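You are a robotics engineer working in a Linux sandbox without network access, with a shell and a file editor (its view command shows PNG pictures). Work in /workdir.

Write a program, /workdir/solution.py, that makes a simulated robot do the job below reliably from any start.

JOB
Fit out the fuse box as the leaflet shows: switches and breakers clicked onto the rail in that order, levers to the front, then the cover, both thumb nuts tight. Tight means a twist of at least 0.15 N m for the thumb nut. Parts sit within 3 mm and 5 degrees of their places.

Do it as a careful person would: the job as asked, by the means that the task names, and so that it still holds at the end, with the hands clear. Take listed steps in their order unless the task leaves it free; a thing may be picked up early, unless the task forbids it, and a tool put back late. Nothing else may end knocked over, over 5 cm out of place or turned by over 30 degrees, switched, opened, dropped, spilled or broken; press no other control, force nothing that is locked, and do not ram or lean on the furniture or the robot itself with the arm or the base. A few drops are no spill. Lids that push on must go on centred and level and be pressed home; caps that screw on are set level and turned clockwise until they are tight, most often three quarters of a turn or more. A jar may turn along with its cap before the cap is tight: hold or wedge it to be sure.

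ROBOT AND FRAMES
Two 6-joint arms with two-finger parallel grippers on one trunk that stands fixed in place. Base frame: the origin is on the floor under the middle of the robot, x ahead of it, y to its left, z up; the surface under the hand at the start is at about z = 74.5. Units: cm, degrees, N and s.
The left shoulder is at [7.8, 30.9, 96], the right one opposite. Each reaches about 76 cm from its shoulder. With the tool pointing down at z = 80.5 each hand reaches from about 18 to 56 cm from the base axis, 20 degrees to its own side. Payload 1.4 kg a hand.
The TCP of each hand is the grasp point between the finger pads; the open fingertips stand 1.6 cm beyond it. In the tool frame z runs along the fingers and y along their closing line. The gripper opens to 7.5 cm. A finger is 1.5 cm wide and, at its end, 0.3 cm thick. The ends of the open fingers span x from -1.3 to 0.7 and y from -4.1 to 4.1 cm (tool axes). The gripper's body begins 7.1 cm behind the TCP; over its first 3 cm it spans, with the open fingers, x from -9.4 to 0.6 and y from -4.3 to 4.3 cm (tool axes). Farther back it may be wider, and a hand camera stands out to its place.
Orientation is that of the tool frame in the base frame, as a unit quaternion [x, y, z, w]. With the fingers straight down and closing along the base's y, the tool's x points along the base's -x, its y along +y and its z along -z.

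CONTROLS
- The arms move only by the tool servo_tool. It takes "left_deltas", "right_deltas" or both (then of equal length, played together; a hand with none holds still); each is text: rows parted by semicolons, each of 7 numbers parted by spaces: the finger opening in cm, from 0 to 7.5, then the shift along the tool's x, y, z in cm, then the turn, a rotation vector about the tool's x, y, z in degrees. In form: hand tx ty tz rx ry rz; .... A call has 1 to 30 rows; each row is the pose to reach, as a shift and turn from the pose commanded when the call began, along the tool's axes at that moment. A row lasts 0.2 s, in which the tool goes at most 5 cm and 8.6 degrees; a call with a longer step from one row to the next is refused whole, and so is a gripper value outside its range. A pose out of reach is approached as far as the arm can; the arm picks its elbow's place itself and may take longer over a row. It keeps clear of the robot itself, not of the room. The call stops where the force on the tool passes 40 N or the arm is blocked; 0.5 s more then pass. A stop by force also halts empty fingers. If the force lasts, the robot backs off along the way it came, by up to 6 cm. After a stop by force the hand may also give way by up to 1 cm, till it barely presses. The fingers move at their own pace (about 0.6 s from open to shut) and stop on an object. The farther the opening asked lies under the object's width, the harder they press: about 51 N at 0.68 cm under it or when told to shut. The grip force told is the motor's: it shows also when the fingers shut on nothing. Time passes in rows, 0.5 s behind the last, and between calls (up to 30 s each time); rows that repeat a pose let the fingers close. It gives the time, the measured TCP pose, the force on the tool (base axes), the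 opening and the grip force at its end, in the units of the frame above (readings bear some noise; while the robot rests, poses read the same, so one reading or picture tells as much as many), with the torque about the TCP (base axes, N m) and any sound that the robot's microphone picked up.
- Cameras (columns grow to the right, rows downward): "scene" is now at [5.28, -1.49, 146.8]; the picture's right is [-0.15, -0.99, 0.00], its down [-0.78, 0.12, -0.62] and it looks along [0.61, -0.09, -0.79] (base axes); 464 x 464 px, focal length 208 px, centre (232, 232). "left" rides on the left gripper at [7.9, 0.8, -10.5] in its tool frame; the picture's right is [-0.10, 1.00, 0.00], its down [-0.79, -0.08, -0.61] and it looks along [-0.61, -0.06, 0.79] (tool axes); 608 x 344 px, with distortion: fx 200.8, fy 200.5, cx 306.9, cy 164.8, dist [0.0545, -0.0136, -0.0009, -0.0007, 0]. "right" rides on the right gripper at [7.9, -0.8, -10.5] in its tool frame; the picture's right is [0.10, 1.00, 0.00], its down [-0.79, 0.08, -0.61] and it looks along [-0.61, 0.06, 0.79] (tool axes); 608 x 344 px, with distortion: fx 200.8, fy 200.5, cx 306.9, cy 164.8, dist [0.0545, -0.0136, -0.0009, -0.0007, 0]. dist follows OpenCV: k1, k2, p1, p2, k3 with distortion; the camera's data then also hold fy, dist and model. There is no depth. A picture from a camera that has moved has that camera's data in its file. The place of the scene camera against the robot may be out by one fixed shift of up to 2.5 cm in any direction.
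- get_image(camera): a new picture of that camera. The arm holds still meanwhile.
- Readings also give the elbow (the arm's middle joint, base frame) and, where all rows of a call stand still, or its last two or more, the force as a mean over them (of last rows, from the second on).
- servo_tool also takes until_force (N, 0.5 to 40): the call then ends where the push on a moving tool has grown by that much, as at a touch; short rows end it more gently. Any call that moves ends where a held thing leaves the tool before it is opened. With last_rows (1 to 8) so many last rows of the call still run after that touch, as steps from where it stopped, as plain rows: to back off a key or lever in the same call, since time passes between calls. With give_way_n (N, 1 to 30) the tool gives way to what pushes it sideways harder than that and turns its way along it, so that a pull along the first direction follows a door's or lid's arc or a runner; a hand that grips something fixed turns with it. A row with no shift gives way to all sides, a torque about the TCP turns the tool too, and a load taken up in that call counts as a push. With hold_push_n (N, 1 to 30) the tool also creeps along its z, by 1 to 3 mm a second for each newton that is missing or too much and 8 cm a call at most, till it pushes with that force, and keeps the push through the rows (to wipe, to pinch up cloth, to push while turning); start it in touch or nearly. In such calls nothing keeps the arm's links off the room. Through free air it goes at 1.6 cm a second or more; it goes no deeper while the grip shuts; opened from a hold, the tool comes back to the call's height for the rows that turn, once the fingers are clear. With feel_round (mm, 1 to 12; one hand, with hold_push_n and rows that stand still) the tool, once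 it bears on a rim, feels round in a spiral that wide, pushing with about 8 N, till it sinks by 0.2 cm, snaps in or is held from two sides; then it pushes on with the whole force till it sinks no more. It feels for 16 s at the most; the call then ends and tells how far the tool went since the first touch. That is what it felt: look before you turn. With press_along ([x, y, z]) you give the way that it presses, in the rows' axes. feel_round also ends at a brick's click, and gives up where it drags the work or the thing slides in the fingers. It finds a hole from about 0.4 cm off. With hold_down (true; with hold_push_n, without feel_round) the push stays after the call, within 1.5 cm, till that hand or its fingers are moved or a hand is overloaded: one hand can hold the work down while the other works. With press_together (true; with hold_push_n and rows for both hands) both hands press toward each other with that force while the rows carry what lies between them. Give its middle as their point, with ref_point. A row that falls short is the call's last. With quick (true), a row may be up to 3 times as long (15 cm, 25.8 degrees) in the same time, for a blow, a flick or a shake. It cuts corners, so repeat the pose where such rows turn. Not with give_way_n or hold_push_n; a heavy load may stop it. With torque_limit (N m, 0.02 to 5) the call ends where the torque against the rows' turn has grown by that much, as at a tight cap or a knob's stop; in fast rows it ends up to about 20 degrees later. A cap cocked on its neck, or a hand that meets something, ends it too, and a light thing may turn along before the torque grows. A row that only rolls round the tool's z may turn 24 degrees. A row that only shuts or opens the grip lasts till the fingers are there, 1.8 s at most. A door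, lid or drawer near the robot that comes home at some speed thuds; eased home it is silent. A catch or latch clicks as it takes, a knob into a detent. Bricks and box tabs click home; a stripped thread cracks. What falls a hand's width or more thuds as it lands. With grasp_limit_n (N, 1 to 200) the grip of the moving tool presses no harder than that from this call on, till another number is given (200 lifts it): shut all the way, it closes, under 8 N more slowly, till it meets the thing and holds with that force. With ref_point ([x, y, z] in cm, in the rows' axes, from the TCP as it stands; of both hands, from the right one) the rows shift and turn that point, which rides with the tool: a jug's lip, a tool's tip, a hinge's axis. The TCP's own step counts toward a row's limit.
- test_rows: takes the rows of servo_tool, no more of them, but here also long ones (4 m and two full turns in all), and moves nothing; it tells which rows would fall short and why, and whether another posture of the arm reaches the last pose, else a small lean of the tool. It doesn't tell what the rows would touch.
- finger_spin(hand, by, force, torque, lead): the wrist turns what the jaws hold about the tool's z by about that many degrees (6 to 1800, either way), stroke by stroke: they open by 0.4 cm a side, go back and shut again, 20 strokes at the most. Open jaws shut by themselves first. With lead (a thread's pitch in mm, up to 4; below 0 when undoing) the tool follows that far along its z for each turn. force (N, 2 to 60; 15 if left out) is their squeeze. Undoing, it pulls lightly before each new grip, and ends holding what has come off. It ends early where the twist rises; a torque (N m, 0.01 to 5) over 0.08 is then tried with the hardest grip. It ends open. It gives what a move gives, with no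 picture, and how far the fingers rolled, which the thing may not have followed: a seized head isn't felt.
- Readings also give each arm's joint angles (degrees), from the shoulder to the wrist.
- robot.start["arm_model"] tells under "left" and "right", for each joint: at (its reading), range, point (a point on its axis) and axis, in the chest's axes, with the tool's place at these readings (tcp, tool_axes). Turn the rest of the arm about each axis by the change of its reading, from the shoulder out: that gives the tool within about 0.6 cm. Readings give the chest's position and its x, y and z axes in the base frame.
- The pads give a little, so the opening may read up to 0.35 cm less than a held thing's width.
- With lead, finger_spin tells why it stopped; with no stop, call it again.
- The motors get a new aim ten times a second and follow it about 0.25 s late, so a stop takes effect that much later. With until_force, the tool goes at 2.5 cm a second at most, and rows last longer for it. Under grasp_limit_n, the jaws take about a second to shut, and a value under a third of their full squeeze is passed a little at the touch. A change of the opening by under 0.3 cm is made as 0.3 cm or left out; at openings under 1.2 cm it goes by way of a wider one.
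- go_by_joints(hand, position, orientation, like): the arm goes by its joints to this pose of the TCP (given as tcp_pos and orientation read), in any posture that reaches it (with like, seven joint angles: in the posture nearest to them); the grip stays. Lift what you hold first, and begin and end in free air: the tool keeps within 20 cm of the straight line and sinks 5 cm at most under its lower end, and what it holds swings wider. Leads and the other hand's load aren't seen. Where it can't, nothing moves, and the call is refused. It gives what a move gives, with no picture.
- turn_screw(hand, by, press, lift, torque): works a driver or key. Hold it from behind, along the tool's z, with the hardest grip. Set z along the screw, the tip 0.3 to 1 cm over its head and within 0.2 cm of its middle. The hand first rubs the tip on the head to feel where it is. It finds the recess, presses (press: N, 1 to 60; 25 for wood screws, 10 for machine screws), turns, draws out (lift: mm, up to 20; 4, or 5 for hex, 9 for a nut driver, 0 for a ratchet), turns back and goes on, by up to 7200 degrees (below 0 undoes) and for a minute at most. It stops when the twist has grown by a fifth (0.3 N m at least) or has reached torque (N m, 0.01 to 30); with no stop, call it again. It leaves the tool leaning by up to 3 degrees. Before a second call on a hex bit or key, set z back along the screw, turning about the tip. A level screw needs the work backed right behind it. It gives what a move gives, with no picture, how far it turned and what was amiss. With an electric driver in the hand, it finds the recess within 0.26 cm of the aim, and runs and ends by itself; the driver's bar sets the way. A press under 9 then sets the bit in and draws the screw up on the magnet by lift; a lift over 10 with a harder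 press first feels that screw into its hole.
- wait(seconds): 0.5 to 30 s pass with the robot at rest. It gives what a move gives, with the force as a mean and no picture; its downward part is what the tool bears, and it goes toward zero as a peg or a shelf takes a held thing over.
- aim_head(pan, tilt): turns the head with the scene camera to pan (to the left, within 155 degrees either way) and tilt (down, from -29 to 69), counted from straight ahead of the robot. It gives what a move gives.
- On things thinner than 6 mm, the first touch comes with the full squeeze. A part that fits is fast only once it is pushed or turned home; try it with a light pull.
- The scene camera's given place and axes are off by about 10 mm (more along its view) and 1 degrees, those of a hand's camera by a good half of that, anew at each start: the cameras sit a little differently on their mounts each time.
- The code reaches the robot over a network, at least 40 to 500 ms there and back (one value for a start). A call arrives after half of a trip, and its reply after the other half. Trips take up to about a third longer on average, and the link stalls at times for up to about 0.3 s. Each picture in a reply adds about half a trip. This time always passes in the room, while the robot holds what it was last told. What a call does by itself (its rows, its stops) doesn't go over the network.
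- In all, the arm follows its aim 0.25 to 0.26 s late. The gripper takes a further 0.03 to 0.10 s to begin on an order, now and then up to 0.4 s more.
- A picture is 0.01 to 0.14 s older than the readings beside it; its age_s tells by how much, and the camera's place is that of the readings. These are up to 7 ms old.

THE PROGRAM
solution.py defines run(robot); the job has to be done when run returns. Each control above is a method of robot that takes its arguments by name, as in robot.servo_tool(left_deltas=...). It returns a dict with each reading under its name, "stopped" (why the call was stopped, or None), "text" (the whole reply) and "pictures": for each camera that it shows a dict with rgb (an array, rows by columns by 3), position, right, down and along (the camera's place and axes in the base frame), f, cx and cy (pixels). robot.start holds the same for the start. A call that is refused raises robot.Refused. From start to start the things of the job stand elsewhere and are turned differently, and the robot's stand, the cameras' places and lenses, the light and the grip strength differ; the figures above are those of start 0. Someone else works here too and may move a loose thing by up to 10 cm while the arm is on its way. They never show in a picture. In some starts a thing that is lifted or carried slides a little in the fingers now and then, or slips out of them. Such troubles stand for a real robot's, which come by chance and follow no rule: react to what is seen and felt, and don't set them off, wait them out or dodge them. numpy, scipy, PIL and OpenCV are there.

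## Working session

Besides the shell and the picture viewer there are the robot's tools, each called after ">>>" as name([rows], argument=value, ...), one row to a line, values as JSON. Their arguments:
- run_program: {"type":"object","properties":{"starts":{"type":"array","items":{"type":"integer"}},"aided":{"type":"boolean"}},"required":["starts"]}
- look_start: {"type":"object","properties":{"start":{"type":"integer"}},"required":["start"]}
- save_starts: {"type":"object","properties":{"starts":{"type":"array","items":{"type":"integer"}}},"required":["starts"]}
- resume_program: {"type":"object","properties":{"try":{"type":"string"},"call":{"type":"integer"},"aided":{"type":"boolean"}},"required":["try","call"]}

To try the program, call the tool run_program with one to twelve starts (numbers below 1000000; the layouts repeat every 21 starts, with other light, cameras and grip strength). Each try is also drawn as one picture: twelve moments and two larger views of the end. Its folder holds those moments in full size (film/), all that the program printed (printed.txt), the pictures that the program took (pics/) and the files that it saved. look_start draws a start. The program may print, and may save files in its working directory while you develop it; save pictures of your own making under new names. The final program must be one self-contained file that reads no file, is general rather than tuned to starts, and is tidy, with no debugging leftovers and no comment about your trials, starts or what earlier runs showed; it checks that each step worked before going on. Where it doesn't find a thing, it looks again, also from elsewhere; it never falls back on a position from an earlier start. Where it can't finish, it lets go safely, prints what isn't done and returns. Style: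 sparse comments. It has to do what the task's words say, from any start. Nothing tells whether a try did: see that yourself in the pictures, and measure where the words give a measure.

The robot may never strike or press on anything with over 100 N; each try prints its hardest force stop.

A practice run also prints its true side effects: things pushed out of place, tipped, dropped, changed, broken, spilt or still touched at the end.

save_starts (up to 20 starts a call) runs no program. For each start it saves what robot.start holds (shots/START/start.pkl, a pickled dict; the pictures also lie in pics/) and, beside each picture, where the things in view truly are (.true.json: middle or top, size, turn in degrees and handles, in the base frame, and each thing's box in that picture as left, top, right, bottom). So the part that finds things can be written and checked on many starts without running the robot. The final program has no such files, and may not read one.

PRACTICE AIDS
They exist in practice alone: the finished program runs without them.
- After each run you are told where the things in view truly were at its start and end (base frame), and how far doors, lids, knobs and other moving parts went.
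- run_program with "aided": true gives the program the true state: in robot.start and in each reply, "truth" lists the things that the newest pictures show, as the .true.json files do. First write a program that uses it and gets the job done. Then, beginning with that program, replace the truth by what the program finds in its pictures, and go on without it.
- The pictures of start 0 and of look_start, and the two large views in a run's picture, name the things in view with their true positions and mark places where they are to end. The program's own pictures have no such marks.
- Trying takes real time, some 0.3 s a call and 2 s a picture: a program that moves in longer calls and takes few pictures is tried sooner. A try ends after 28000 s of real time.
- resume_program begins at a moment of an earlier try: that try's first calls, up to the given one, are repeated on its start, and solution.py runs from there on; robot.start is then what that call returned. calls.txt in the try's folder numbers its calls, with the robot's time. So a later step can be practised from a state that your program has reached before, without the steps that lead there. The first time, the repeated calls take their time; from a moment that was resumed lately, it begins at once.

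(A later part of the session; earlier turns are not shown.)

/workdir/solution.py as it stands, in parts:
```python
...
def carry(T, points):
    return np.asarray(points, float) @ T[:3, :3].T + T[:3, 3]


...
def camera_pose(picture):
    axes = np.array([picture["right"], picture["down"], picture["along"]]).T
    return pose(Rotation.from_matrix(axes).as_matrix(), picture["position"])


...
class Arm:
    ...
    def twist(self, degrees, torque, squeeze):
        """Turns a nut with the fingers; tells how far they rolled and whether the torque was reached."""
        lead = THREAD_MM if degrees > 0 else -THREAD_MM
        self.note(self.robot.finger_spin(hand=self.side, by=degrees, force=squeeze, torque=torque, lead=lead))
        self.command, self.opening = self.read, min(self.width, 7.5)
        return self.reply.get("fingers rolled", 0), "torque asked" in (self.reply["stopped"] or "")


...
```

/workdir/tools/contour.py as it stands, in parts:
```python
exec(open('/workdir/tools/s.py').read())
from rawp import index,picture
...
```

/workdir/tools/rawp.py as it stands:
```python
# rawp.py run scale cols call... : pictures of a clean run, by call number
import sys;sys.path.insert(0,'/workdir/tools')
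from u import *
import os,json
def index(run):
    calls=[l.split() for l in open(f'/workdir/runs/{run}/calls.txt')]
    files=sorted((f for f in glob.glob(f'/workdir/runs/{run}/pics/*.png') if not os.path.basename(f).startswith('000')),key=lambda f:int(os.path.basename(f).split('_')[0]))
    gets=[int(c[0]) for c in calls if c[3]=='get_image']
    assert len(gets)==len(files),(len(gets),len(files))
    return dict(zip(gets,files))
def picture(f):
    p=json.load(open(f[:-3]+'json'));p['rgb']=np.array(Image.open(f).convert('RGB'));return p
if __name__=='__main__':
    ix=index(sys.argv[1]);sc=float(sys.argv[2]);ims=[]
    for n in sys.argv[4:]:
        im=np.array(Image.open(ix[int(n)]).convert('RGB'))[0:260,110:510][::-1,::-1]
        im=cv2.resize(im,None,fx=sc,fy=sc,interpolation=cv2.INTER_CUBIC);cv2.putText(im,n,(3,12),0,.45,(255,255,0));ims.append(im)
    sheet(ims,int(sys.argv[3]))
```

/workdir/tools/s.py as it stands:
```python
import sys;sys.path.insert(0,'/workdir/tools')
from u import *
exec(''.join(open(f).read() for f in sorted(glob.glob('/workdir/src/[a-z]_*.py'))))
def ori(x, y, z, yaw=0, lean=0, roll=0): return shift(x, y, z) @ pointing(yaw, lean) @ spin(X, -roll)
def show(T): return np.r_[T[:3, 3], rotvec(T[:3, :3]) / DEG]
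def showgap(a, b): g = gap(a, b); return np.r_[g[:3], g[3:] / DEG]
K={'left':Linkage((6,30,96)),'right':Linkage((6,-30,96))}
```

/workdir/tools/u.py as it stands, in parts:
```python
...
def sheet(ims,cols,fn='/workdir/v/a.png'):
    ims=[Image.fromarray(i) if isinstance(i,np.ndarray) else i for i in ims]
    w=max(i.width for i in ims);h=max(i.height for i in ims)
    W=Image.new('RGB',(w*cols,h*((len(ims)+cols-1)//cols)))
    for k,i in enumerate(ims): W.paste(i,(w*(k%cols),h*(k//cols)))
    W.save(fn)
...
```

>>> run_program(starts=[55,57,58,59,64,71])

```text
start 55: the program ran to its end; ended at 1210 s after 525 calls; force stops 0; side effects: none; picture: runs/029_start55/film.png
truly, at the start (base frame, cm): fuse box cover middle [53.5, -35.5, 77.5], turned -90.0 degrees; red main switch middle [58.3, 37.1, 79.3], turned -87.0 degrees; orange safety switch middle [57.5, 52.1, 79.3], turned -87.0 degrees; purple breaker middle [46.5, 41.0, 79.3], turned -87.0 degrees; yellow breaker middle [45.9, 52.5, 79.3], turned -87.0 degrees; blue breaker middle [57.9, 44.6, 79.3], turned -87.0 degrees; black breaker middle [46.8, 35.5, 79.3], turned -87.0 degrees; green breaker middle [46.2, 46.8, 79.3], turned -87.0 degrees; thumb nut middle [43.0, -30.5, 76.8], turned -90.0 degrees; thumb nut middle [43.0, -40.5, 76.8], turned -90.0 degrees; cover board middle [51.5, -35.5, 75.5], turned -90.0 degrees; breaker board middle [52.1, 44.3, 75.3], turned -87.0 degrees; polishing rag middle [43.2, -82.9, 96.1], its own corners [[29.5, -96.2, 96.1], [55.5, -96.6, 96.1], [56.3, -70.4, 96.1], [30.2, -69.9, 96.1]], 100% lying open
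truly, at the end (base frame, cm): fuse box cover middle [53.1, -2.0, 82.6], turned -91.0 degrees; red main switch middle [53.2, 4.4, 80.2], turned -90.0 degrees; orange safety switch middle [53.1, 0.8, 80.2], turned -91.0 degrees; purple breaker middle [53.1, -1.9, 80.2], turned -91.0 degrees; yellow breaker middle [53.1, -3.7, 80.2], turned -91.0 degrees; blue breaker middle [53.1, -5.5, 80.2], turned -91.0 degrees; black breaker middle [53.0, -7.3, 80.2], turned -91.0 degrees; green breaker middle [53.0, -9.1, 80.2], turned -91.0 degrees; thumb nut middle [53.2, 9.9, 83.4], turned -161.0 degrees; thumb nut middle [53.0, -13.7, 83.4], turned -59.0 degrees; breaker board middle [52.1, 44.3, 75.3], turned -87.0 degrees; cover board middle [51.5, -35.5, 75.5], turned -90.0 degrees; polishing rag middle [43.2, -82.9, 96.1], its own corners [[29.5, -96.2, 96.1], [55.5, -96.6, 96.1], [56.3, -70.4, 96.1], [30.2, -69.9, 96.1]], 100% lying open
truly, parts that move: vice handle turns from 0 (shut) to 4900 (open) degrees: 0 at the start, 0 to 0 on the way, 0 at the end; vice jaw slides from -2 (shut) to 55 (open) mm: -2 at the start, -2 to -2 on the way, -2 at the end
The fuse box is fitted out.

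start 57: the program ran to its end; ended at 1436 s after 450 calls; force stops 0; side effects: none; picture: runs/029_start57/film.png
truly, at the start (base frame, cm): fuse box cover middle [48.5, -40.5, 77.5], turned -90.0 degrees; red main switch middle [54.3, 31.0, 79.3], turned -90.0 degrees; orange safety switch middle [54.3, 46.0, 79.3], turned -90.0 degrees; purple breaker middle [42.7, 35.5, 79.3], turned -90.0 degrees; yellow breaker middle [42.7, 47.0, 79.3], turned -90.0 degrees; blue breaker middle [54.3, 38.5, 79.3], turned -90.0 degrees; black breaker middle [42.7, 30.0, 79.3], turned -90.0 degrees; green breaker middle [42.7, 41.3, 79.3], turned -90.0 degrees; thumb nut middle [38.0, -35.5, 76.8], turned -90.0 degrees; thumb nut middle [38.0, -45.5, 76.8], turned -90.0 degrees; cover board middle [46.5, -40.5, 75.5], turned -90.0 degrees; breaker board middle [48.5, 38.5, 75.3], turned -90.0 degrees
truly, at the end (base frame, cm): fuse box cover middle [48.8, -5.3, 82.6], turned -90.0 degrees; red main switch middle [48.7, 1.0, 80.2], turned -90.0 degrees; orange safety switch middle [48.7, -2.6, 80.2], turned -89.0 degrees; purple breaker middle [48.7, -5.3, 80.2], turned -89.0 degrees; yellow breaker middle [48.7, -7.1, 80.2], turned -89.0 degrees; blue breaker middle [48.7, -8.9, 80.2], turned -89.0 degrees; black breaker middle [48.8, -10.7, 80.2], turned -89.0 degrees; green breaker middle [48.8, -12.5, 80.2], turned -90.0 degrees; thumb nut middle [48.7, 6.5, 83.4], turned -152.0 degrees; thumb nut middle [48.8, -17.1, 83.4], turned -46.0 degrees; cover board middle [46.5, -40.5, 75.5], turned -90.0 degrees; breaker board middle [48.5, 38.5, 75.3], turned -90.0 degrees
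truly, parts that move: vice handle turns from 0 (shut) to 4900 (open) degrees: 0 at the start, 0 to 0 on the way, 0 at the end; vice jaw slides from -2 (shut) to 55 (open) mm: -2 at the start, -2 to -2 on the way, -2 at the end
The fuse box is fitted out.

start 58: the program ran to its end; ended at 1558 s after 541 calls; force stops 0; side effects: none; picture: runs/029_start58/film.png
truly, at the start (base frame, cm): fuse box cover middle [53.5, -45.5, 77.5], turned -90.0 degrees; red main switch middle [59.7, 26.2, 79.3], turned -87.0 degrees; orange safety switch middle [58.9, 41.1, 79.3], turned -87.0 degrees; purple breaker middle [47.9, 30.0, 79.3], turned -87.0 degrees; yellow breaker middle [47.3, 41.5, 79.3], turned -87.0 degrees; blue breaker middle [59.3, 33.6, 79.3], turned -87.0 degrees; black breaker middle [48.2, 24.5, 79.3], turned -87.0 degrees; green breaker middle [47.6, 35.8, 79.3], turned -87.0 degrees; thumb nut middle [43.0, -40.5, 76.8], turned -90.0 degrees; thumb nut middle [43.0, -50.5, 76.8], turned -90.0 degrees; cover board middle [51.5, -45.5, 75.5], turned -90.0 degrees; breaker board middle [53.5, 33.3, 75.3], turned -87.0 degrees
truly, at the end (base frame, cm): fuse box cover middle [53.7, -9.8, 82.6], turned -92.0 degrees; red main switch middle [53.8, -3.6, 80.2], turned -92.0 degrees; orange safety switch middle [53.7, -7.2, 80.2], turned -92.0 degrees; purple breaker middle [53.7, -9.9, 80.2], turned -92.0 degrees; yellow breaker middle [53.6, -11.7, 80.2], turned -92.0 degrees; blue breaker middle [53.6, -13.5, 80.2], turned -92.0 degrees; black breaker middle [53.5, -15.3, 80.2], turned -92.0 degrees; green breaker middle [53.5, -17.1, 80.2], turned -92.0 degrees; thumb nut middle [54.0, 1.9, 83.4], turned 60.0 degrees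; thumb nut middle [53.4, -21.7, 83.4], turned -62.0 degrees; cover board middle [51.5, -45.5, 75.5], turned -90.0 degrees; breaker board middle [53.5, 33.3, 75.3], turned -87.0 degrees
truly, parts that move: vice handle turns from 0 (shut) to 4900 (open) degrees: 0 at the start, 0 to 0 on the way, 0 at the end; vice jaw slides from -2 (shut) to 55 (open) mm: -2 at the start, -2 to -2 on the way, -2 at the end
The fuse box is fitted out.

start 59: the program ran to its end; ended at 1413 s after 564 calls; force stops 0; side effects: none; picture: runs/029_start59/film.png
truly, at the start (base frame, cm): fuse box cover middle [48.5, -40.5, 77.5], turned -90.0 degrees; red main switch middle [54.3, 31.0, 79.3], turned -90.0 degrees; orange safety switch middle [54.3, 46.0, 79.3], turned -90.0 degrees; purple breaker middle [42.7, 35.5, 79.3], turned -90.0 degrees; yellow breaker middle [42.7, 47.0, 79.3], turned -90.0 degrees; blue breaker middle [54.3, 38.5, 79.3], turned -90.0 degrees; black breaker middle [42.7, 30.0, 79.3], turned -90.0 degrees; green breaker middle [42.7, 41.3, 79.3], turned -90.0 degrees; thumb nut middle [38.0, -35.5, 76.8], turned -90.0 degrees; thumb nut middle [38.0, -45.5, 76.8], turned -90.0 degrees; fuse box middle [49.0, -7.5, 78.8], turned -90.0 degrees; breaker board middle [48.5, 38.5, 75.3], turned -90.0 degrees
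truly, at the end (base frame, cm): fuse box cover middle [48.0, -5.8, 82.6], turned -88.0 degrees; red main switch middle [47.7, 0.4, 80.2], turned -88.0 degrees; orange safety switch middle [47.8, -3.2, 80.2], turned -88.0 degrees; purple breaker middle [47.9, -5.9, 80.2], turned -88.0 degrees; yellow breaker middle [48.0, -7.7, 80.2], turned -88.0 degrees; blue breaker middle [48.0, -9.5, 80.2], turned -88.0 degrees; black breaker middle [48.1, -11.3, 80.2], turned -88.0 degrees; green breaker middle [48.1, -13.1, 80.2], turned -88.0 degrees; thumb nut middle [47.6, 5.9, 83.4], turned -156.0 degrees; thumb nut middle [48.3, -17.7, 83.4], turned -33.0 degrees; cover board middle [46.5, -40.5, 75.5], turned -90.0 degrees; breaker board middle [48.5, 38.5, 75.3], turned -90.0 degrees
truly, parts that move: vice handle turns from 0 (shut) to 4900 (open) degrees: 0 at the start, 0 to 0 on the way, 0 at the end; vice jaw slides from -2 (shut) to 55 (open) mm: -2 at the start, -2 to -2 on the way, -2 at the end
red part, try 1: the red part left the fingers
blue part, try 1: the blue part left the fingers
black part, try 1: the black part left the fingers
The fuse box is fitted out.

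start 64: the program ran to its end; ended at 2526 s after 760 calls; force stops 0; side effects: none; picture: runs/029_start64/film.png
truly, at the start (base frame, cm): fuse box cover middle [49.3, -36.0, 77.5], turned -92.0 degrees; red main switch middle [51.6, 36.5, 79.3], turned -91.0 degrees; orange safety switch middle [52.0, 51.5, 79.3], turned -91.0 degrees; purple breaker middle [40.1, 41.3, 79.3], turned -91.0 degrees; yellow breaker middle [40.4, 52.8, 79.3], turned -91.0 degrees; blue breaker middle [51.8, 44.0, 79.3], turned -91.0 degrees; black breaker middle [40.0, 35.8, 79.3], turned -91.0 degrees; green breaker middle [40.3, 47.1, 79.3], turned -91.0 degrees; thumb nut middle [37.6, -30.5, 76.6], turned -171.0 degrees; thumb nut middle [35.0, -42.9, 75.6], turned 179.0 degrees; fuse box middle [49.0, -2.5, 78.8], turned -90.0 degrees; breaker board middle [46.0, 44.1, 75.3], turned -91.0 degrees; cover board middle [47.3, -35.9, 75.5], turned -92.0 degrees
truly, at the end (base frame, cm): fuse box cover middle [48.0, -1.8, 82.6], turned -89.0 degrees; red main switch middle [47.9, 4.5, 80.2], turned -89.0 degrees; orange safety switch middle [48.0, 0.9, 80.2], turned -89.0 degrees; purple breaker middle [48.0, -1.8, 80.2], turned -89.0 degrees; yellow breaker middle [48.0, -3.6, 80.2], turned -89.0 degrees; blue breaker middle [48.0, -5.4, 80.2], turned -89.0 degrees; black breaker middle [48.0, -7.2, 80.2], turned -89.0 degrees; green breaker middle [48.1, -9.0, 80.2], turned -89.0 degrees; thumb nut middle [48.1, -13.6, 83.4], turned -66.0 degrees; thumb nut middle [33.9, -51.0, 75.6], turned -162.0 degrees; breaker board middle [46.0, 44.1, 75.3], turned -91.0 degrees; cover board middle [47.3, -35.9, 75.5], turned -92.0 degrees; polishing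 rag middle [38.2, -82.9, 96.1], its own corners [[24.5, -96.2, 96.1], [50.5, -96.6, 96.1], [51.3, -70.4, 96.1], [25.2, -69.9, 96.1]], 100% lying open
truly, parts that move: vice handle turns from 0 (shut) to 4900 (open) degrees: 0 at the start, 0 to 0 on the way, 0 at the end; vice jaw slides from -2 (shut) to 55 (open) mm: -2 at the start, -2 to -2 on the way, -2 at the end
thumb nut, try 1: the fingers did not get round the thumb nut
thumb nut, try 2: the thumb nut is not where it should be
thumb nut, try 3: the thumb nut lies awkwardly
thumb nut, try 4: the thumb nut can't be gripped where it is
thumb nut, try 5: the thumb nut can't be gripped where it is
thumb nut, try 6: the thumb nut can't be gripped where it is
thumb nut, try 7: the thumb nut can't be gripped where it is
thumb nut, try 8: the thumb nut is not where it should be
thumb nut, try 9: the thumb nut can't be gripped where it is
thumb nut, try 10: the thumb nut can't be gripped where it is
thumb nut, try 11: the thumb nut can't be gripped where it is
thumb nut, try 12: the thumb nut can't be gripped where it is
thumb nut, try 13: the thumb nut can't be gripped where it is
thumb nut, try 14: the thumb nut can't be gripped where it is
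Not done: tighten the second nut

start 71: the program ran to its end; ended at 1322 s after 533 calls; force stops 0; side effects: none; picture: runs/029_start71/film.png
truly, at the start (base frame, cm): fuse box cover middle [48.5, -35.5, 77.5], turned -90.0 degrees; red main switch middle [53.6, 35.2, 79.3], turned -91.0 degrees; orange safety switch middle [53.8, 50.2, 79.3], turned -91.0 degrees; purple breaker middle [42.1, 39.8, 79.3], turned -91.0 degrees; yellow breaker middle [42.2, 51.3, 79.3], turned -91.0 degrees; blue breaker middle [53.7, 42.7, 79.3], turned -91.0 degrees; black breaker middle [42.0, 34.3, 79.3], turned -91.0 degrees; green breaker middle [42.1, 45.6, 79.3], turned -91.0 degrees; thumb nut middle [35.9, -31.0, 76.0], turned 133.0 degrees; thumb nut middle [27.4, -39.6, 75.7], turned 164.0 degrees; fuse box middle [49.0, -2.5, 78.8], turned -90.0 degrees; breaker board middle [47.9, 42.8, 75.3], turned -91.0 degrees; cover board middle [46.5, -35.5, 75.5], turned -90.0 degrees
truly, at the end (base frame, cm): fuse box cover middle [48.0, -2.0, 82.6], turned -90.0 degrees; red main switch middle [47.9, 4.4, 80.2], turned -89.0 degrees; orange safety switch middle [47.9, 0.8, 80.2], turned -89.0 degrees; purple breaker middle [48.0, -1.9, 80.2], turned -89.0 degrees; yellow breaker middle [48.0, -3.7, 80.2], turned -89.0 degrees; blue breaker middle [48.0, -5.5, 80.2], turned -89.0 degrees; black breaker middle [48.1, -7.3, 80.2], turned -89.0 degrees; green breaker middle [48.1, -9.1, 80.2], turned -89.0 degrees; thumb nut middle [48.2, -13.7, 83.4], turned -52.0 degrees; thumb nut middle [47.8, 9.9, 83.4], turned -3.0 degrees; breaker board middle [47.9, 42.8, 75.3], turned -91.0 degrees; cover board middle [46.5, -35.5, 75.5], turned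 -90.0 degrees; polishing rag middle [38.2, -82.9, 96.1], its own corners [[24.5, -96.2, 96.1], [50.5, -96.6, 96.1], [51.3, -70.4, 96.1], [25.2, -69.9, 96.1]], 100% lying open
truly, parts that move: vice handle turns from 0 (shut) to 4900 (open) degrees: 0 at the start, 0 to 0 on the way, 0 at the end; vice jaw slides from -2 (shut) to 55 (open) mm: -2 at the start, -2 to -2 on the way, -2 at the end
The fuse box is fitted out.
```

```bash
cd /workdir && cp solution.py v/solution_029.py; python3 - <<'EOF'
exec(open('/workdir/tools/s.py').read())
from rawp import index,picture
run='029_start64';ix=index(run);calls={int(l.split()[0]):l.split() for l in open(f'runs/{run}/calls.txt')}
spins=[n for n in calls if calls[n][3]=='finger_spin'];print(spins)
ns=[n for n in ix if n>spins[-1]]
print(' '.join(f"{n}{ix[n].split('_')[-1][0]}{tuple(carry(camera_pose(picture(ix[n])),(0,-.3,13.1)).round().astype(int).tolist())}".replace(' ','') for n in ns))
ims=[]
for n in ns[1:31]:
    im=np.ascontiguousarray(picture(ix[n])['rgb'][20:220,180:430][::-1,::-1]);cv2.putText(im,f'{n}',(3,12),0,.45,(255,255,0));ims.append(im)
sheet(ims,6)
EOF
```

```text
[405, 410, 416, 422, 429]
431r(39,-14,88) 435r(36,-42,82) 438r(35,-42,79) 449r(34,-42,88) 451r(33,-42,88) 453r(30,-40,88) 455r(36,-42,88) 458r(34,-43,81) 464r(34,-42,88) 466r(33,-42,88) 468r(30,-40,88) 470r(36,-42,88) 473r(36,-41,82) 482r(32,-45,96) 485r(33,-47,88) 487r(25,-46,88) 489r(34,-40,87) 491r(24,-40,90) 493r(44,-39,87) 495r(53,-38,89) 497r(27,-23,89) 499r(24,-22,88) 501r(44,-21,87) 503r(55,-21,87) 505r(58,-18,88) 507r(29,-7,88) 509r(35,-5,93) 511r(25,-6,90) 513r(43,-4,89) 515r(51,-5,88) 517r(56,-8,89) 520r(56,-7,89) 522r(57,-10,89) 524r(56,-9,88) 526r(58,-7,90) 529r(56,-10,89) 531r(56,-9,89) 533r(57,-9,87) 535r(58,-7,89) 538r(57,-7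,88) 540r(56,-9,88) 543l(57,9,88) 545l(57,13,90) 548r(57,-8,89) 552l(56,10,89) 554l(57,9,88) 556l(57,15,87) 560l(52,12,89) 563r(51,-6,89) 566l(53,29,89) 568l(43,12,87) 571r(40,-6,88) 574l(44,29,87) 577r(53,-21,89) 580l(31,11,87) 583r(32,-5,87) 586l(51,45,88) 589r(45,-22,87) 592l(34,31,87) 594l(42,46,89) 596l(24,13,91) 599r(27,-23,89) 601r(25,-7,92) 603r(34,-2,94) 605r(55,-38,87) 608l(24,30,91) 610l(29,44,88) 613r(45,-39,87) 615r(25,-23,90) 617r(33,-38,87) 620l(24,47,91) 622l(30,54,89) 625l(31,66,84) 632l(33,57,88) 634l(44,58,88) 636l(40,55,89) 638l(34,58,88) 640l(34,49,86) 642l(42,46,89) 644l(24,47,90) 646l(51,45,88) 648l(33,29,87) 650l(45,30,87) 652l(24,31,92) 654l(55,29,87) 656l(57,20,87) 658l(58,20,88) 660l(34,12,87) 662l(33,32,88) 664l(44,12,87) 666l(23,16,92) 668l(52,12,89) 671r(32,-5,89) 673r(42,-5,89) 675r(26,-8,92) 677r(50,-6,88) 682r(57,-10,90) 684r(56,-10,88) 686r(56,-9,89) 689l(56,8,90) 692r(57,-8,88) 697r(56,-5,88) 699r(56,-11,89) 701r(57,-10,87) 703r(57,-4,89) 706r(57,-10,88) 708r(57,-9,87) 710r(55,-7,88) 712r(59,-8,88) 714r(56,-9,89) 716r(58,-10,88) 721r(58,-9,89) 723r(58,-20,88) 725r(57,-20,87) 728r(58,-8,89) 730r(56,-9,89) 732r(58,-9,89) 735r(58,-9,88) 737r(57,-8,87) 739r(56,-6,88) 741r(57,-5,89) 743r(56,-7,89) 745r(56,-5,89) 750r(29,-2,85) 758r(45,-3,93)
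```

View /workdir/v/a.png

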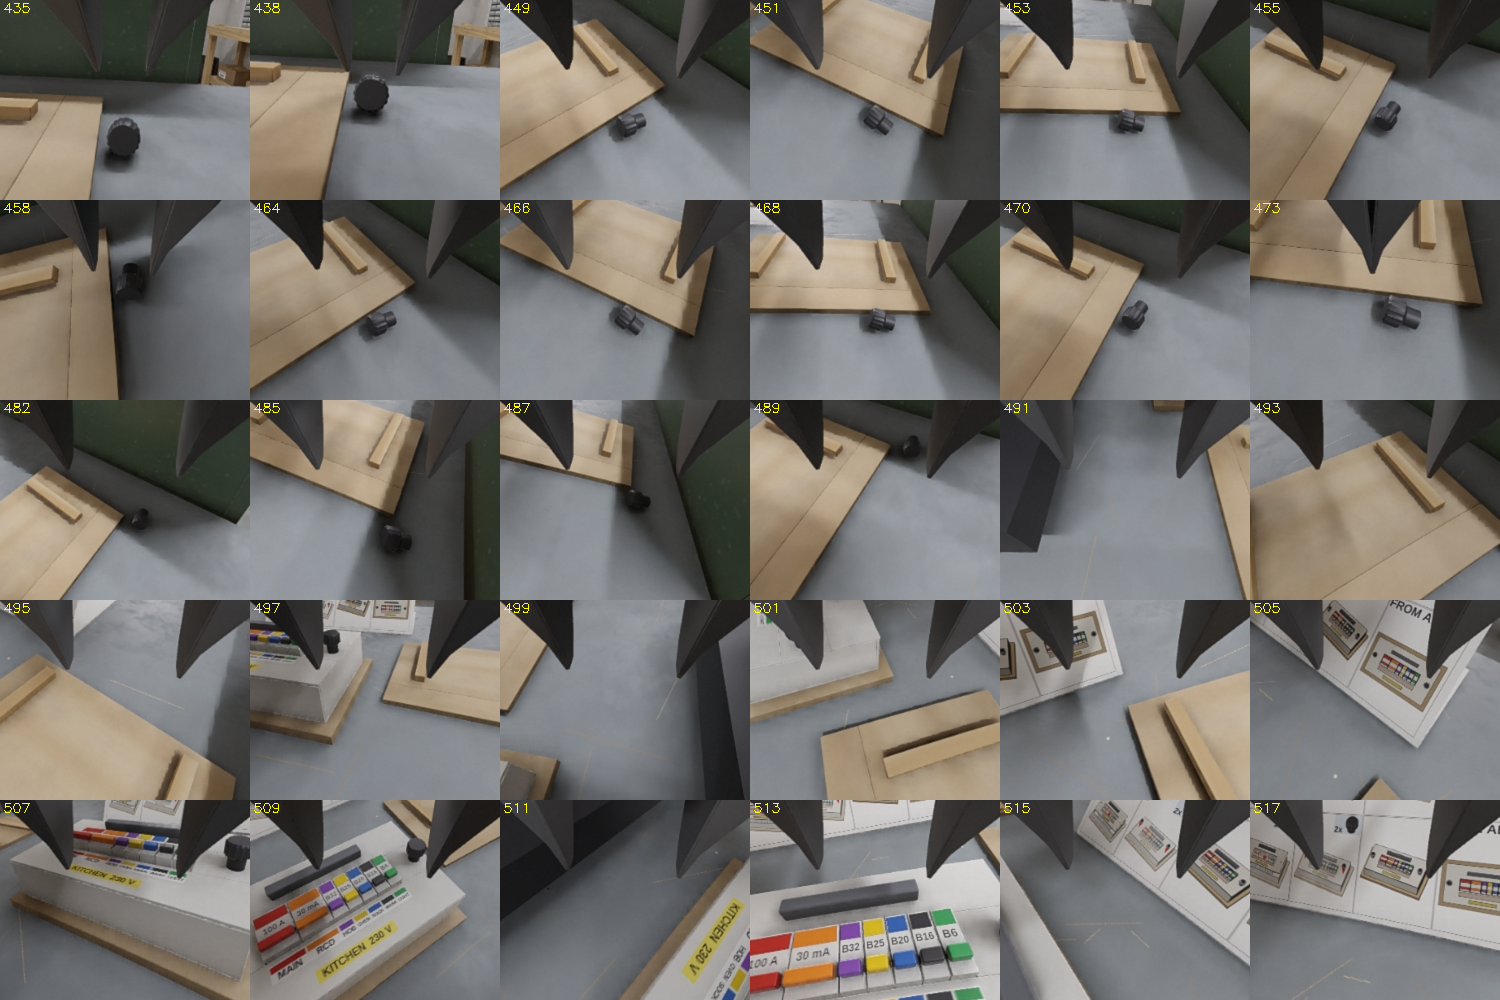

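```bash
cd /workdir; ls; wc -l src/*; cmp solution.py v/solution_029.py && echo same
```

```text
exp
pics
runs
shots
solution.py
src
start0
tools
v
   93 src/a_geom.py
  109 src/b_shape.py
   80 src/c_models.py
   75 src/d_grips.py
  224 src/d_view.py
   60 src/e_hand.py
   76 src/f_belief.py
  186 src/g_arm.py
   96 src/h_see.py
   74 src/i_move.py
  196 src/i_search.py
  117 src/j_plan.py
  163 src/k_handle.py
  321 src/m_job.py
 1870 total
same
```

```bash
cd /workdir; cat src/i_search.py
```

```text
# ---------------------------------------------------------------- finding things

CHANCE_MERIT = 0.75
LEANINGS = [shift(z=2) @ spin(axis, degrees) for axis in (X, Y) for degrees in (-60, -30, 30, 60)]


def patches(view, tint, size, others):
    """Rays to patches of a tint, the plainest first, leaving out those on the other bodies."""
    like = view.likeness[tint]
    peak = (cv2.GaussianBlur(like, (0, 0), 0.35 * size) - cv2.GaussianBlur(like, (0, 0), size)) * view.free
    v, u = np.nonzero((peak == cv2.dilate(peak, np.ones((2 * int(size) + 1,) * 2))) & (peak > 0.015))
    for pixel in np.c_[u, v][np.argsort(-peak[v, u])][:80]:
        around = view.rays(pixel + np.array(list(itertools.product((-3, 0, 3), repeat=2))))
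        if np.abs(cast_all(others, around)[1] - TINTS.get(tint, 175)).max(1).min() > 40:
            yield around[4]


def alike(thing, T, other):
    """Whether two poses are much the same, a nut's turn about its own axis aside."""
    moved = carry(T, [(0, 0, 0), thing.mark]) - carry(other, [(0, 0, 0), thing.mark])
    return np.linalg.norm(moved[1]) < 1.2 and np.linalg.norm(moved[1] - moved[0]) < 0.6


class Finder(Mover):
    def leads(self, view, camera, thing):
        """Places of white blobs on the table that no known thing accounts for."""
        if thing not in self.breakers:
            return []
        eye, others, places = inv(camera)[:3, 3], self.bodies(camera, thing), []
        for ray in patches(view, "white", view.f / 10, others):
            ray = ray @ camera[:3, :3]
            place = eye + ray * (TABLE_Z + 2.5 - eye[2]) / min(ray[2], -0.01)
            if ray[2] < -0.5 and np.abs(self.on_table(place) - place).max() < 4:
                places.append(place)
        return places

    def on_table(self, point):
        right, left = sorted(board.T[1, 3] for board in (self.rack, self.tray))
        return np.clip(point, (20, right - 14, TABLE_Z), (62, left + 14, np.inf))

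    def hunches(self, view, camera, thing, point):
        """Batches of rough poses in the camera, each with its spread; the likelier batches come first."""
        def batch(marks, stances, anchor, vague):
            spread = np.sqrt(spreads(vague, vague, 0.1, 7, 7, 10))
            for (ray, floor), stance, yaw in list(itertools.product(marks, stances, range(0, 360, 30)))[:380]:
                height = floor + carry(stance, anchor)[2]
                T = standing(*eye + ray * (height - eye[2]) / ray[2], yaw) @ pose(stance[:3, :3]) @ shift(*-anchor)
                deeper = np.r_[3 * thing.shape.spacing * ray, 0, 0, 0]
                yield camera @ T, both(turn) @ lever(-T[:3, :3] @ anchor) @ np.c_[spread, deeper]

        turn, eye, others = camera[:3, :3], inv(camera)[:3, 3], self.bodies(camera, thing)
        if not thing.tint:
            vague = both(turn) @ np.sqrt(spreads(1.5, 1.5, 1.5, 6, 6, 8))
            yield [(camera @ shift(point[0] + x, point[1] + y, TABLE_Z), vague)
                   for x, y in itertools.product(range(-12, 13, 2), repeat=2)]
            return
        marks = []
        for ray in patches(view, thing.tint, thing.patch * view.f / np.linalg.norm(point - eye), others):
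            depth, ray = cast_all(others, ray[None])[0][0], ray @ turn
            if ray[2] < -0.2 and np.linalg.norm(eye + ray * (point - eye)[2] / ray[2] - point) < 20:
                floor = max(eye[2] + depth * ray[2], TABLE_Z)
                marks += [(unit(ray), floor)] + [(unit(ray), TABLE_Z + 1)] * int(floor > TABLE_Z + 3)
        for stances in (thing.stances[:1], thing.stances[1:5], LEANINGS, thing.stances[5:]):
            yield batch(marks, stances, thing.mark, 0.15 * thing.patch + 0.15)
        blobs = [(unit(lead - eye), TABLE_Z) for lead in self.leads(view, camera, thing)
                 if np.linalg.norm(lead - point) < 15]
        for stance in thing.stances:
            yield batch(blobs[:2], [stance], carry(inv(stance), 1.6 * carry(stance, thing.shape.middle)), 0.9)
        # Of a part that is propped up, the raised end catches the light.
        for stance in thing.stances[5:]:
            heights = thing.shape.skin @ stance[2, :3]
            yield batch(blobs[:2], [stance], thing.shape.skin[heights > heights.max() - 1.5].mean(0), 0.6)

    def weighed(self, view, camera, thing, T, hunch, spread):
        """The fit near T, with little merit if the tint is wrong, and none if the thing would be inside another."""
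        others = self.bodies(camera, thing)
        _, T = search(view, thing.shape, T, 0.4 * spread, others, (2.5, 1.8, 1.2, 0.9), 60)
        fit = Fit(view, thing.shape, T, others, np.linalg.inv(spread @ spread.T), hunch)
        fit.merit *= np.exp(-fit.surprise / 120)
        if thing.tint:
            points = carry(fit.T, [thing.mark] + [thing.shape.middle] * (thing in self.breakers))
            fit.merit *= min(shape.distance(carry(inv(at), points), 1).min() for shape, at in others) > 0.15
            hidden = (cast_all([(thing.shape, fit.T)], points[:1])[1] == WHITE).all() and thing in self.breakers
            fit.merit *= 1 if hidden or view.sample(view.pixels(points[:1]), view.likeness[thing.tint]) > 0.05 else 0.4
        return fit

    def guesses(self, view, camera, thing, point):
        """The likeliest poses of a thing that lies somewhere round a point."""
        fits, enough = [], 1 if thing in self.nuts else 0.74
        for batch in self.hunches(view, camera, thing, point):
            rough = [(*search(view, thing.shape, T, spread, (), (4, 2.5, 2.1), 45), T, spread) for T, spread in batch]
            rough.sort(key=lambda found: -found[0])
            fits += [self.weighed(view, camera, thing, *found[1:]) for found in rough[:30 if thing.tint else 8]]
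            fits = sorted((fit for fit in fits if fit.merit > CHANCE_MERIT), key=lambda fit: -fit.merit)
            if fits and fits[0].quality > enough and fits[0].merit > 2 * CHANCE_MERIT:
                break
            enough = 0.7
        return [inv(camera) @ fit.T for fit in fits]

    def ranked(self, thing, poses, sights):
        """Distinct poses with what each picture has to say for them, the best first."""
        ranking = []
        for T in poses:
            if len(ranking) < 8 and not any(alike(thing, T, other) for other, _ in ranking):
                spread, votes = lever(-T[:3, :3] @ thing.shape.middle) @ np.sqrt(spreads(0.5, 0.5, 0.3, 3, 3, 3)), []
                for view, camera in sights:
                    turned = both(camera[:3, :3]) @ spread
                    _, near = search(view, thing.shape, camera @ T, turned, (), (4, 2.5, 2.1), 200)
                    fit = self.weighed(view, camera, thing, near, camera @ T, turned)
                    votes.append((fit.merit - CHANCE_MERIT) * min(1, fit.count / 40))
                ranking.append((inv(camera) @ fit.T if votes[-1] > 0 else T, np.array(votes)))
        return sorted((entry for entry in ranking if entry[1].sum() > 0), key=lambda entry: -entry[1].sum())

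    def adopt(self, arm, view, camera, thing, ranking):
        """Takes the best pose for true if two pictures agree on it and it has no close rival."""
        T, votes = ranking[0]
        rivals = [against.sum() for other, against in ranking
                  if not alike(thing, T, other) and np.linalg.norm((T - other)[:3] @ np.r_[thing.shape.middle, 1]) < 2]
        lead = votes.sum() - max(rivals + [2 if thing in self.nuts else 0]) * (len(votes) < 4)
        if (votes > 0.15).sum() < 2 or votes[-1] < 0.15 or lead < 0.6:
            return False
        if thing.tint:
            self.put(thing, T, spreads(1, 1, 1, 6, 6, 6))
        else:
            self.put(thing, standing(*T[:2, 3], TABLE_Z, yaw_of(T)), spreads(4, 4, 0.03, 0.1, 0.1, 8))
        if not self.track(arm, view, thing, camera @ T):
            thing.T = None
        return thing.T is not None

    def level(self, thing):
        """What seems to stand nearly level does stand level, and what nearly touches the table does touch it."""
        for stance in thing.stances[:1 if thing in self.nuts else None]:
            up = (thing.T @ inv(stance))[:3, 2]
            if up[2] > np.cos((10 if thing in self.nuts else 3.5) * DEG):
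                information = spreads(0, 0, 0, 1, 1, 0) / (0.6 * DEG) ** 4
                pull = information @ np.r_[0, 0, 0, np.cross(up, Z)]
                self.belief.update(self.belief.slopes((thing, np.eye(6))), pull, information)
        foot = min(carry(thing.T, thing.shape.skin), key=lambda point: point[2])
        if abs(foot[2] - TABLE_Z) < 0.75 and self.room(foot[None], 1, thing) > 0.3:
            information = spreads(0, 0, 1 / 0.08, 0, 0, 0)
            rows = self.belief.slopes((thing, lever(foot - thing.T[:3, 3])))
            self.belief.update(rows, information[2] * (TABLE_Z - foot[2]), information)

    def find(self, point, *things, arm=None, looks=30):
        """Looks for things from one side after another, round a point first and then all over the table."""
        right, left = sorted(board.T[1, 3] for board in (self.rack, self.tray))
        spots = itertools.product((22, 33, 44, 55), np.linspace(right - 3, left + 3, 6), [TABLE_Z + 2])
        spots = [point] * 2 + sorted(map(np.array, spots), key=lambda spot: np.linalg.norm(spot - point)) * 2
        sights, leads, visited, rankings = [], [], [], {thing: [] for thing in things}
        for thing in things:
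            thing.T = None
        for turn, lean in itertools.islice(itertools.cycle(((-30, 10), (30, 10), (0, 25), (-60, 0), (60, 0))), looks):
            hints = [carry(T, thing.shape.middle) for thing in rankings for T, votes in rankings[thing][:1]
                     if votes.sum() > 0.45]
            hints = [hint for hint in hints if np.linalg.norm(hint - hints[0]) < 20]
            fresh = [lead for lead in leads if (np.linalg.norm(np.array(visited) - lead, axis=1) < 6).sum() < 2]
            spot = self.on_table(np.mean(hints, axis=0) if hints else (fresh or spots).pop(0))
            visited.append(spot)
            looker = arm or self.free_arm(spot)
            self.travel(looker, self.vantage(looker, spot, 20 if things[0] in self.nuts else 26, turn, lean), 7.5)
            view = self.picture(looker)
            unseen = [mark for mark in self.landmarks(spot) if things[0].tint and not self.track(looker, view, mark)]
            sights = sights[-3:] + [(view, looker.camera.tool @ inv(looker.tool))]
            for thing in list(rankings):
                poses = [T for T, _ in rankings[thing][:4]]
                rankings[thing] = self.ranked(thing, poses + self.guesses(*sights[-1], thing, spot), sights)
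                if rankings[thing] and self.adopt(looker, *sights[-1], thing, rankings[thing]):
                    del rankings[thing]
            for mark in unseen:
                self.track(looker, view, mark)
            leads = self.leads(*sights[-1], *things) if len(things) == 1 else []
            if not rankings:
                for thing in things:
                    self.level(thing)
                return
        raise Setback("not found: " + ", ".join(thing.name for thing in rankings))

    def overview(self, pan):
        """Rough poses of the box and the two boards, which stand side by side, from the head's camera."""
        self.robot.aim_head(pan=pan, tilt=52)
        picture = self.robot.get_image(camera="scene")["pictures"]["scene"]
        view, camera = View(picture), inv(camera_pose(picture))
        spread = both(camera[:3, :3]) @ np.sqrt(spreads(2.5, 2.5, 0.5, 0, 0, 7))

        def best_near(shape, y):
            score, T = max((search(view, shape, camera @ shift(x, y, TABLE_Z), spread, (), (2.5, 2.1, 1.2), 80)
                            for x in range(34, 66, 5)), key=lambda found: found[0])
            return score, inv(camera) @ T

        shapes = self.box.shape, self.rack.shape, self.tray.shape.joined(self.cover.shape, COVER_ON_BOARD)
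        layouts = itertools.product(*([best_near(shape, y) for y in range(-70, 71, 5)] for shape in shapes))
        layouts = [layout for layout in layouts if np.diff(np.sort([T[1, 3] for _, T in layout])).min() > 24]
        best = max(layouts, key=lambda layout: sum(score for score, _ in layout))
        return [standing(*T[:2, 3], TABLE_Z, yaw_of(T)) for _, T in best]
```

```bash
cd /workdir; cat src/k_handle.py
```

```text
# ---------------------------------------------------------------- taking and leaving things

OVERRUN = 1.8  # the soft arm springs on by this much once the box slides


class Handler(Finder):
    def pick(self, thing, arm, grip, opening):
        def tool(height):
            return shift(*min(height, 1) * wide) @ raised(thing.T @ grip.taking, height)

        planned = thing.T @ grip.taking
        # On their way to the nose of a breaker that lies, the fingers keep wide of its shoulders.
        wide = 0.6 * thing.T[:3, 2] * (1, 1, 0) * (grip.width == 2 * HALF_NOSE and tilt_of(thing.T) > 45)
        depth = max((carry(thing.T, thing.shape.skin) - carry(planned, FINGERTIP[0])) @ way_in(planned))
        depth = float(np.clip(depth, 1.5, 4))
        self.travel(arm, tool(depth + 3), opening)
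        self.check(arm, thing)
        if np.any(np.greater(apart(planned, tool(0)), (1.5, 8))):
            raise Setback(f"the {thing.name} has moved")
        arm.settle(tool(depth), within=0.2, tries=2)
        self.check(arm, thing)
        for height in (depth - 0.3, 1)[:1 + wide.any()]:
            arm.move(tool(height))
        trim = arm.trim
        if arm.settle(tool(0), within=0.15, tries=1) > 0.35:
            arm.trim = trim  # a finger rests on something
            if arm.settle(tool(0), tries=0) > 0.9:
                raise Setback(f"the fingers did not get round the {thing.name}")
        arm.fingers(0)
        if abs(arm.width - grip.width) > 0.75:
            raise Setback(f"the fingers missed the {thing.name}")
        self.hold(arm, thing, grip)
        arm.move(shift(z=2.5) @ arm.tool, pace=0.7)

    def hold(self, arm, thing, grip):
        """From here on the part rides with the tool, squared up by the pads."""
        T = inv(arm.tool) @ thing.T
        pad = T @ grip.T @ shift(*PAD)
        T = shift(y=-pad[1, 3]) @ spin(np.cross(pad[:3, 1], Y), 1 / DEG, pad[:3, 3]) @ T
        about = lever(T[:3, 3] - PAD)
        self.put(thing, T, about @ spreads(0.15, 0.05, 0.2, 1 + apart(grip.T, grip.taking)[1] / 2, 2, 1) @ about.T, arm)
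        arm.held, thing.grip = thing, grip

    def release(self, arm, play=0.7):
        thing, tool = arm.held, arm.tool
        arm.held = None
        self.put(thing, thing.place, spreads(0.2, 0.2, 0.2, 1.5, 1.5, 1.5))
        arm.move(tool)
        arm.fingers(min(arm.width + 2 * play, 7.5))
        arm.move(raised(tool, 2), arm.links.leaned(raised(tool, 4.5)), pace=1)

    def set_down(self, thing, rest):
        arm = thing.holder
        self.travel(arm, shift(z=3) @ rest @ inv(thing.T))
        self.look(arm, thing, *self.landmarks(rest[:3, 3]))
        arm.settle(shift(z=1) @ rest @ inv(thing.T), within=0.25, tries=1)
        arm.move(rest @ inv(thing.T), force=-2 * Z, pace=0.5, rest=1)
        self.release(arm, 1)
        if self.look(arm, thing):
            self.level(thing)

    def withdraw(self, arm):
        """Eases off, lets go of anything that isn't a loose part, and rises."""
        if arm.dropped:
            self.put(arm.held, arm.held.place, spreads(2, 2, 2, 20, 20, 20))
            arm.held = None
        tool = arm.links.leaned(arm.tool, 0)
        if not arm.held:
            arm.move(tool, rest=2, opening=min(arm.width + 1.4, 7.5))
        if tool[2, 3] > TABLE_Z + 14:
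            return
        for height in (3, 4.5):
            with contextlib.suppress(Setback):
                arm.move(arm.links.leaned(raised(tool, height), 0.3), pace=1)
            if arm.held and apart(tool, arm.tool)[0] < height - 2.2:
                arm.move(tool)  # the part has caught, so it stays where it is
                return self.release(arm)

    def strokes(self, thing, flat):
        """Free ways to shift a part with the shut fingertips, on it if it is flat, else behind it; the best first."""
        def handiness(step):
            end = (thing.middle + step)[:2]
            out = min(np.linalg.norm(end - arm.links.base[:2]) for arm in self.arms)
            return self.room(np.array([(*end, TABLE_Z + z) for z in (1, 6)]), 9, thing).min() - 0.03 * (out - 33) ** 2

        skin = carry(thing.T, thing.shape.skin)
        steps = [carry(spin(Z, heading), length * X) for heading in range(0, 360, 20) for length in (4, 10)]
        for step in sorted(steps, key=handiness, reverse=True):
            if min(self.room(skin + 0.5 * Z + share * step, 1, thing).min() for share in (0.5, 1)) < 0:
                continue
            way = unit(step)
            half = max((skin - thing.middle) @ way)
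            touch = thing.middle - (half + 1.5) * way + (np.ptp(skin[:, 2]) / 2 - 2) * Z
            if flat:
                touch = thing.middle + 0.3 * half * way + 5 * Z
                touch -= min(thing.shape.cast(carry(inv(thing.T), touch), -thing.T[2:3, :3])[0][0], 6) * Z
            for yaw, arm in itertools.product((0, 45, -45, 90, -90), self.arms):
                first = shift(*touch + 1.6 * Z) @ spin(Y, np.clip(3 * (26 - touch[0]), 0, 25)) @ pointing(yaw)
                tools = np.array([arm.links.leaned(shift(*share * step) @ first) for share in np.linspace(0, 1, 5)])
                tools = shift(*touch - min(carry(tools[0], FINGERTIP), key=lambda tip: tip[2])) @ tools
                room = self.clearance([shift(z=4) @ tools[0], *tools], 0, [thing])
                if arm.links.margin(tools).min() > 0.8 and room > 0.1:
                    yield arm, tools, step

    def rake(self, thing):
        flat = thing not in self.nuts and np.ptp(carry(thing.T, thing.shape.skin)[:, 2]) < 4.5
        for arm, tools, step in itertools.islice(self.strokes(thing, flat), 1):
            self.travel(arm, shift(z=5) @ tools[0], 0)
            self.look(arm, *self.landmarks(thing.middle), thing)
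            arm.settle(shift(z=0.7) @ tools[0], within=0.2, tries=1)
            thing.last_seen = thing.last_seen + step
            arm.move(*tools, force=flat * (3 * unit(step) - 5 * Z), pace=0.6, rest=1)

    def shove(self, arm, begin, end, at=None):
        """Takes the box along on the table, leaning into it as hard as its friction asks."""
        way = unit(end[:3, 3] - begin[:3, 3])
        force = 0.65 * self.box.weight
        with contextlib.suppress(Setback):
            arm.push(begin, [2 * way, 0.8 * force * way], pace=0.8)
            for _ in range(4):
                arm.move(end, force=force * way, at=at, pace=1, rest=1)
                short = (end[:3, 3] - arm.tool[:3, 3]) @ way
                if short < 1.2:
                    break
                force += min(0.7 * short, 4)
        moved = (arm.tool[:3, 3] - begin[:3, 3]) * (1, 1, 0)
        self.put(self.box, shift(*moved) @ self.box.T, spreads(1, 1, 0.02, 0.05, 0.05, 4))
        last = shift(*moved) @ pose(end[:3, :3], begin[:3, 3])
        arm.move(last, pace=2)
        return last

    def reach_box(self, touches, goal, opening, back=np.eye(4)):
        """Brings the arm that reaches best to one of these tool poses in the box's frame."""
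        def reserve(choice):
            return min(*choice[0].links.margin(np.array([self.box.T, goal]) @ choice[1]), 2.5)

        arm, touch = max(((arm, touch) for touch in touches for arm in self.arms), key=reserve)
        self.travel(arm, shift(z=5) @ back @ self.box.T @ touch, opening)
        self.check(arm, self.box)
        if arm.settle(back @ self.box.T @ touch, tries=0) > 1.2:
            raise Setback("the hand did not get to the box's wall")
        return arm, touch

    def drag_box(self, place):
        """Drags the open box by its front wall."""
        touches = [shift(-7.35, 0, RIM - 0.3) @ pointing(yaw, lean) for lean in (0, 12, 24) for yaw in (90, -90)]
        arm, touch = self.reach_box(touches, shift(*place), 3)
        arm.fingers(0)
        last = self.shove(arm, self.box.T @ touch, shift(*place) @ touch, place + RIM * Z)
        arm.fingers(3)
        arm.move(shift(z=4) @ last)

    def push_box(self, yaw, distance):
        """Pushes the box along yaw with shut fingers, off its middle if it has to be squared."""
        way = carry(spin(Z, yaw), X)
        aside = np.clip(yaw_of(self.box.T) * DEG * (200 / distance + 5), -4, 4)
        spot = spin(Z, yaw) @ shift(-abs(way @ (7.5, 13.5, 0)) - 0.9, aside, 5.6)
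        touches = [spot @ spin(Y, -20) @ pointing(turn) for turn in (90, -90)]
        onward, back = shift(*(distance - OVERRUN) * way), shift(*-1.6 * way)
        arm, touch = self.reach_box(touches, onward @ self.box.T, 0, back)
        arm.move(back @ self.shove(arm, self.box.T @ touch, onward @ self.box.T @ touch))
```

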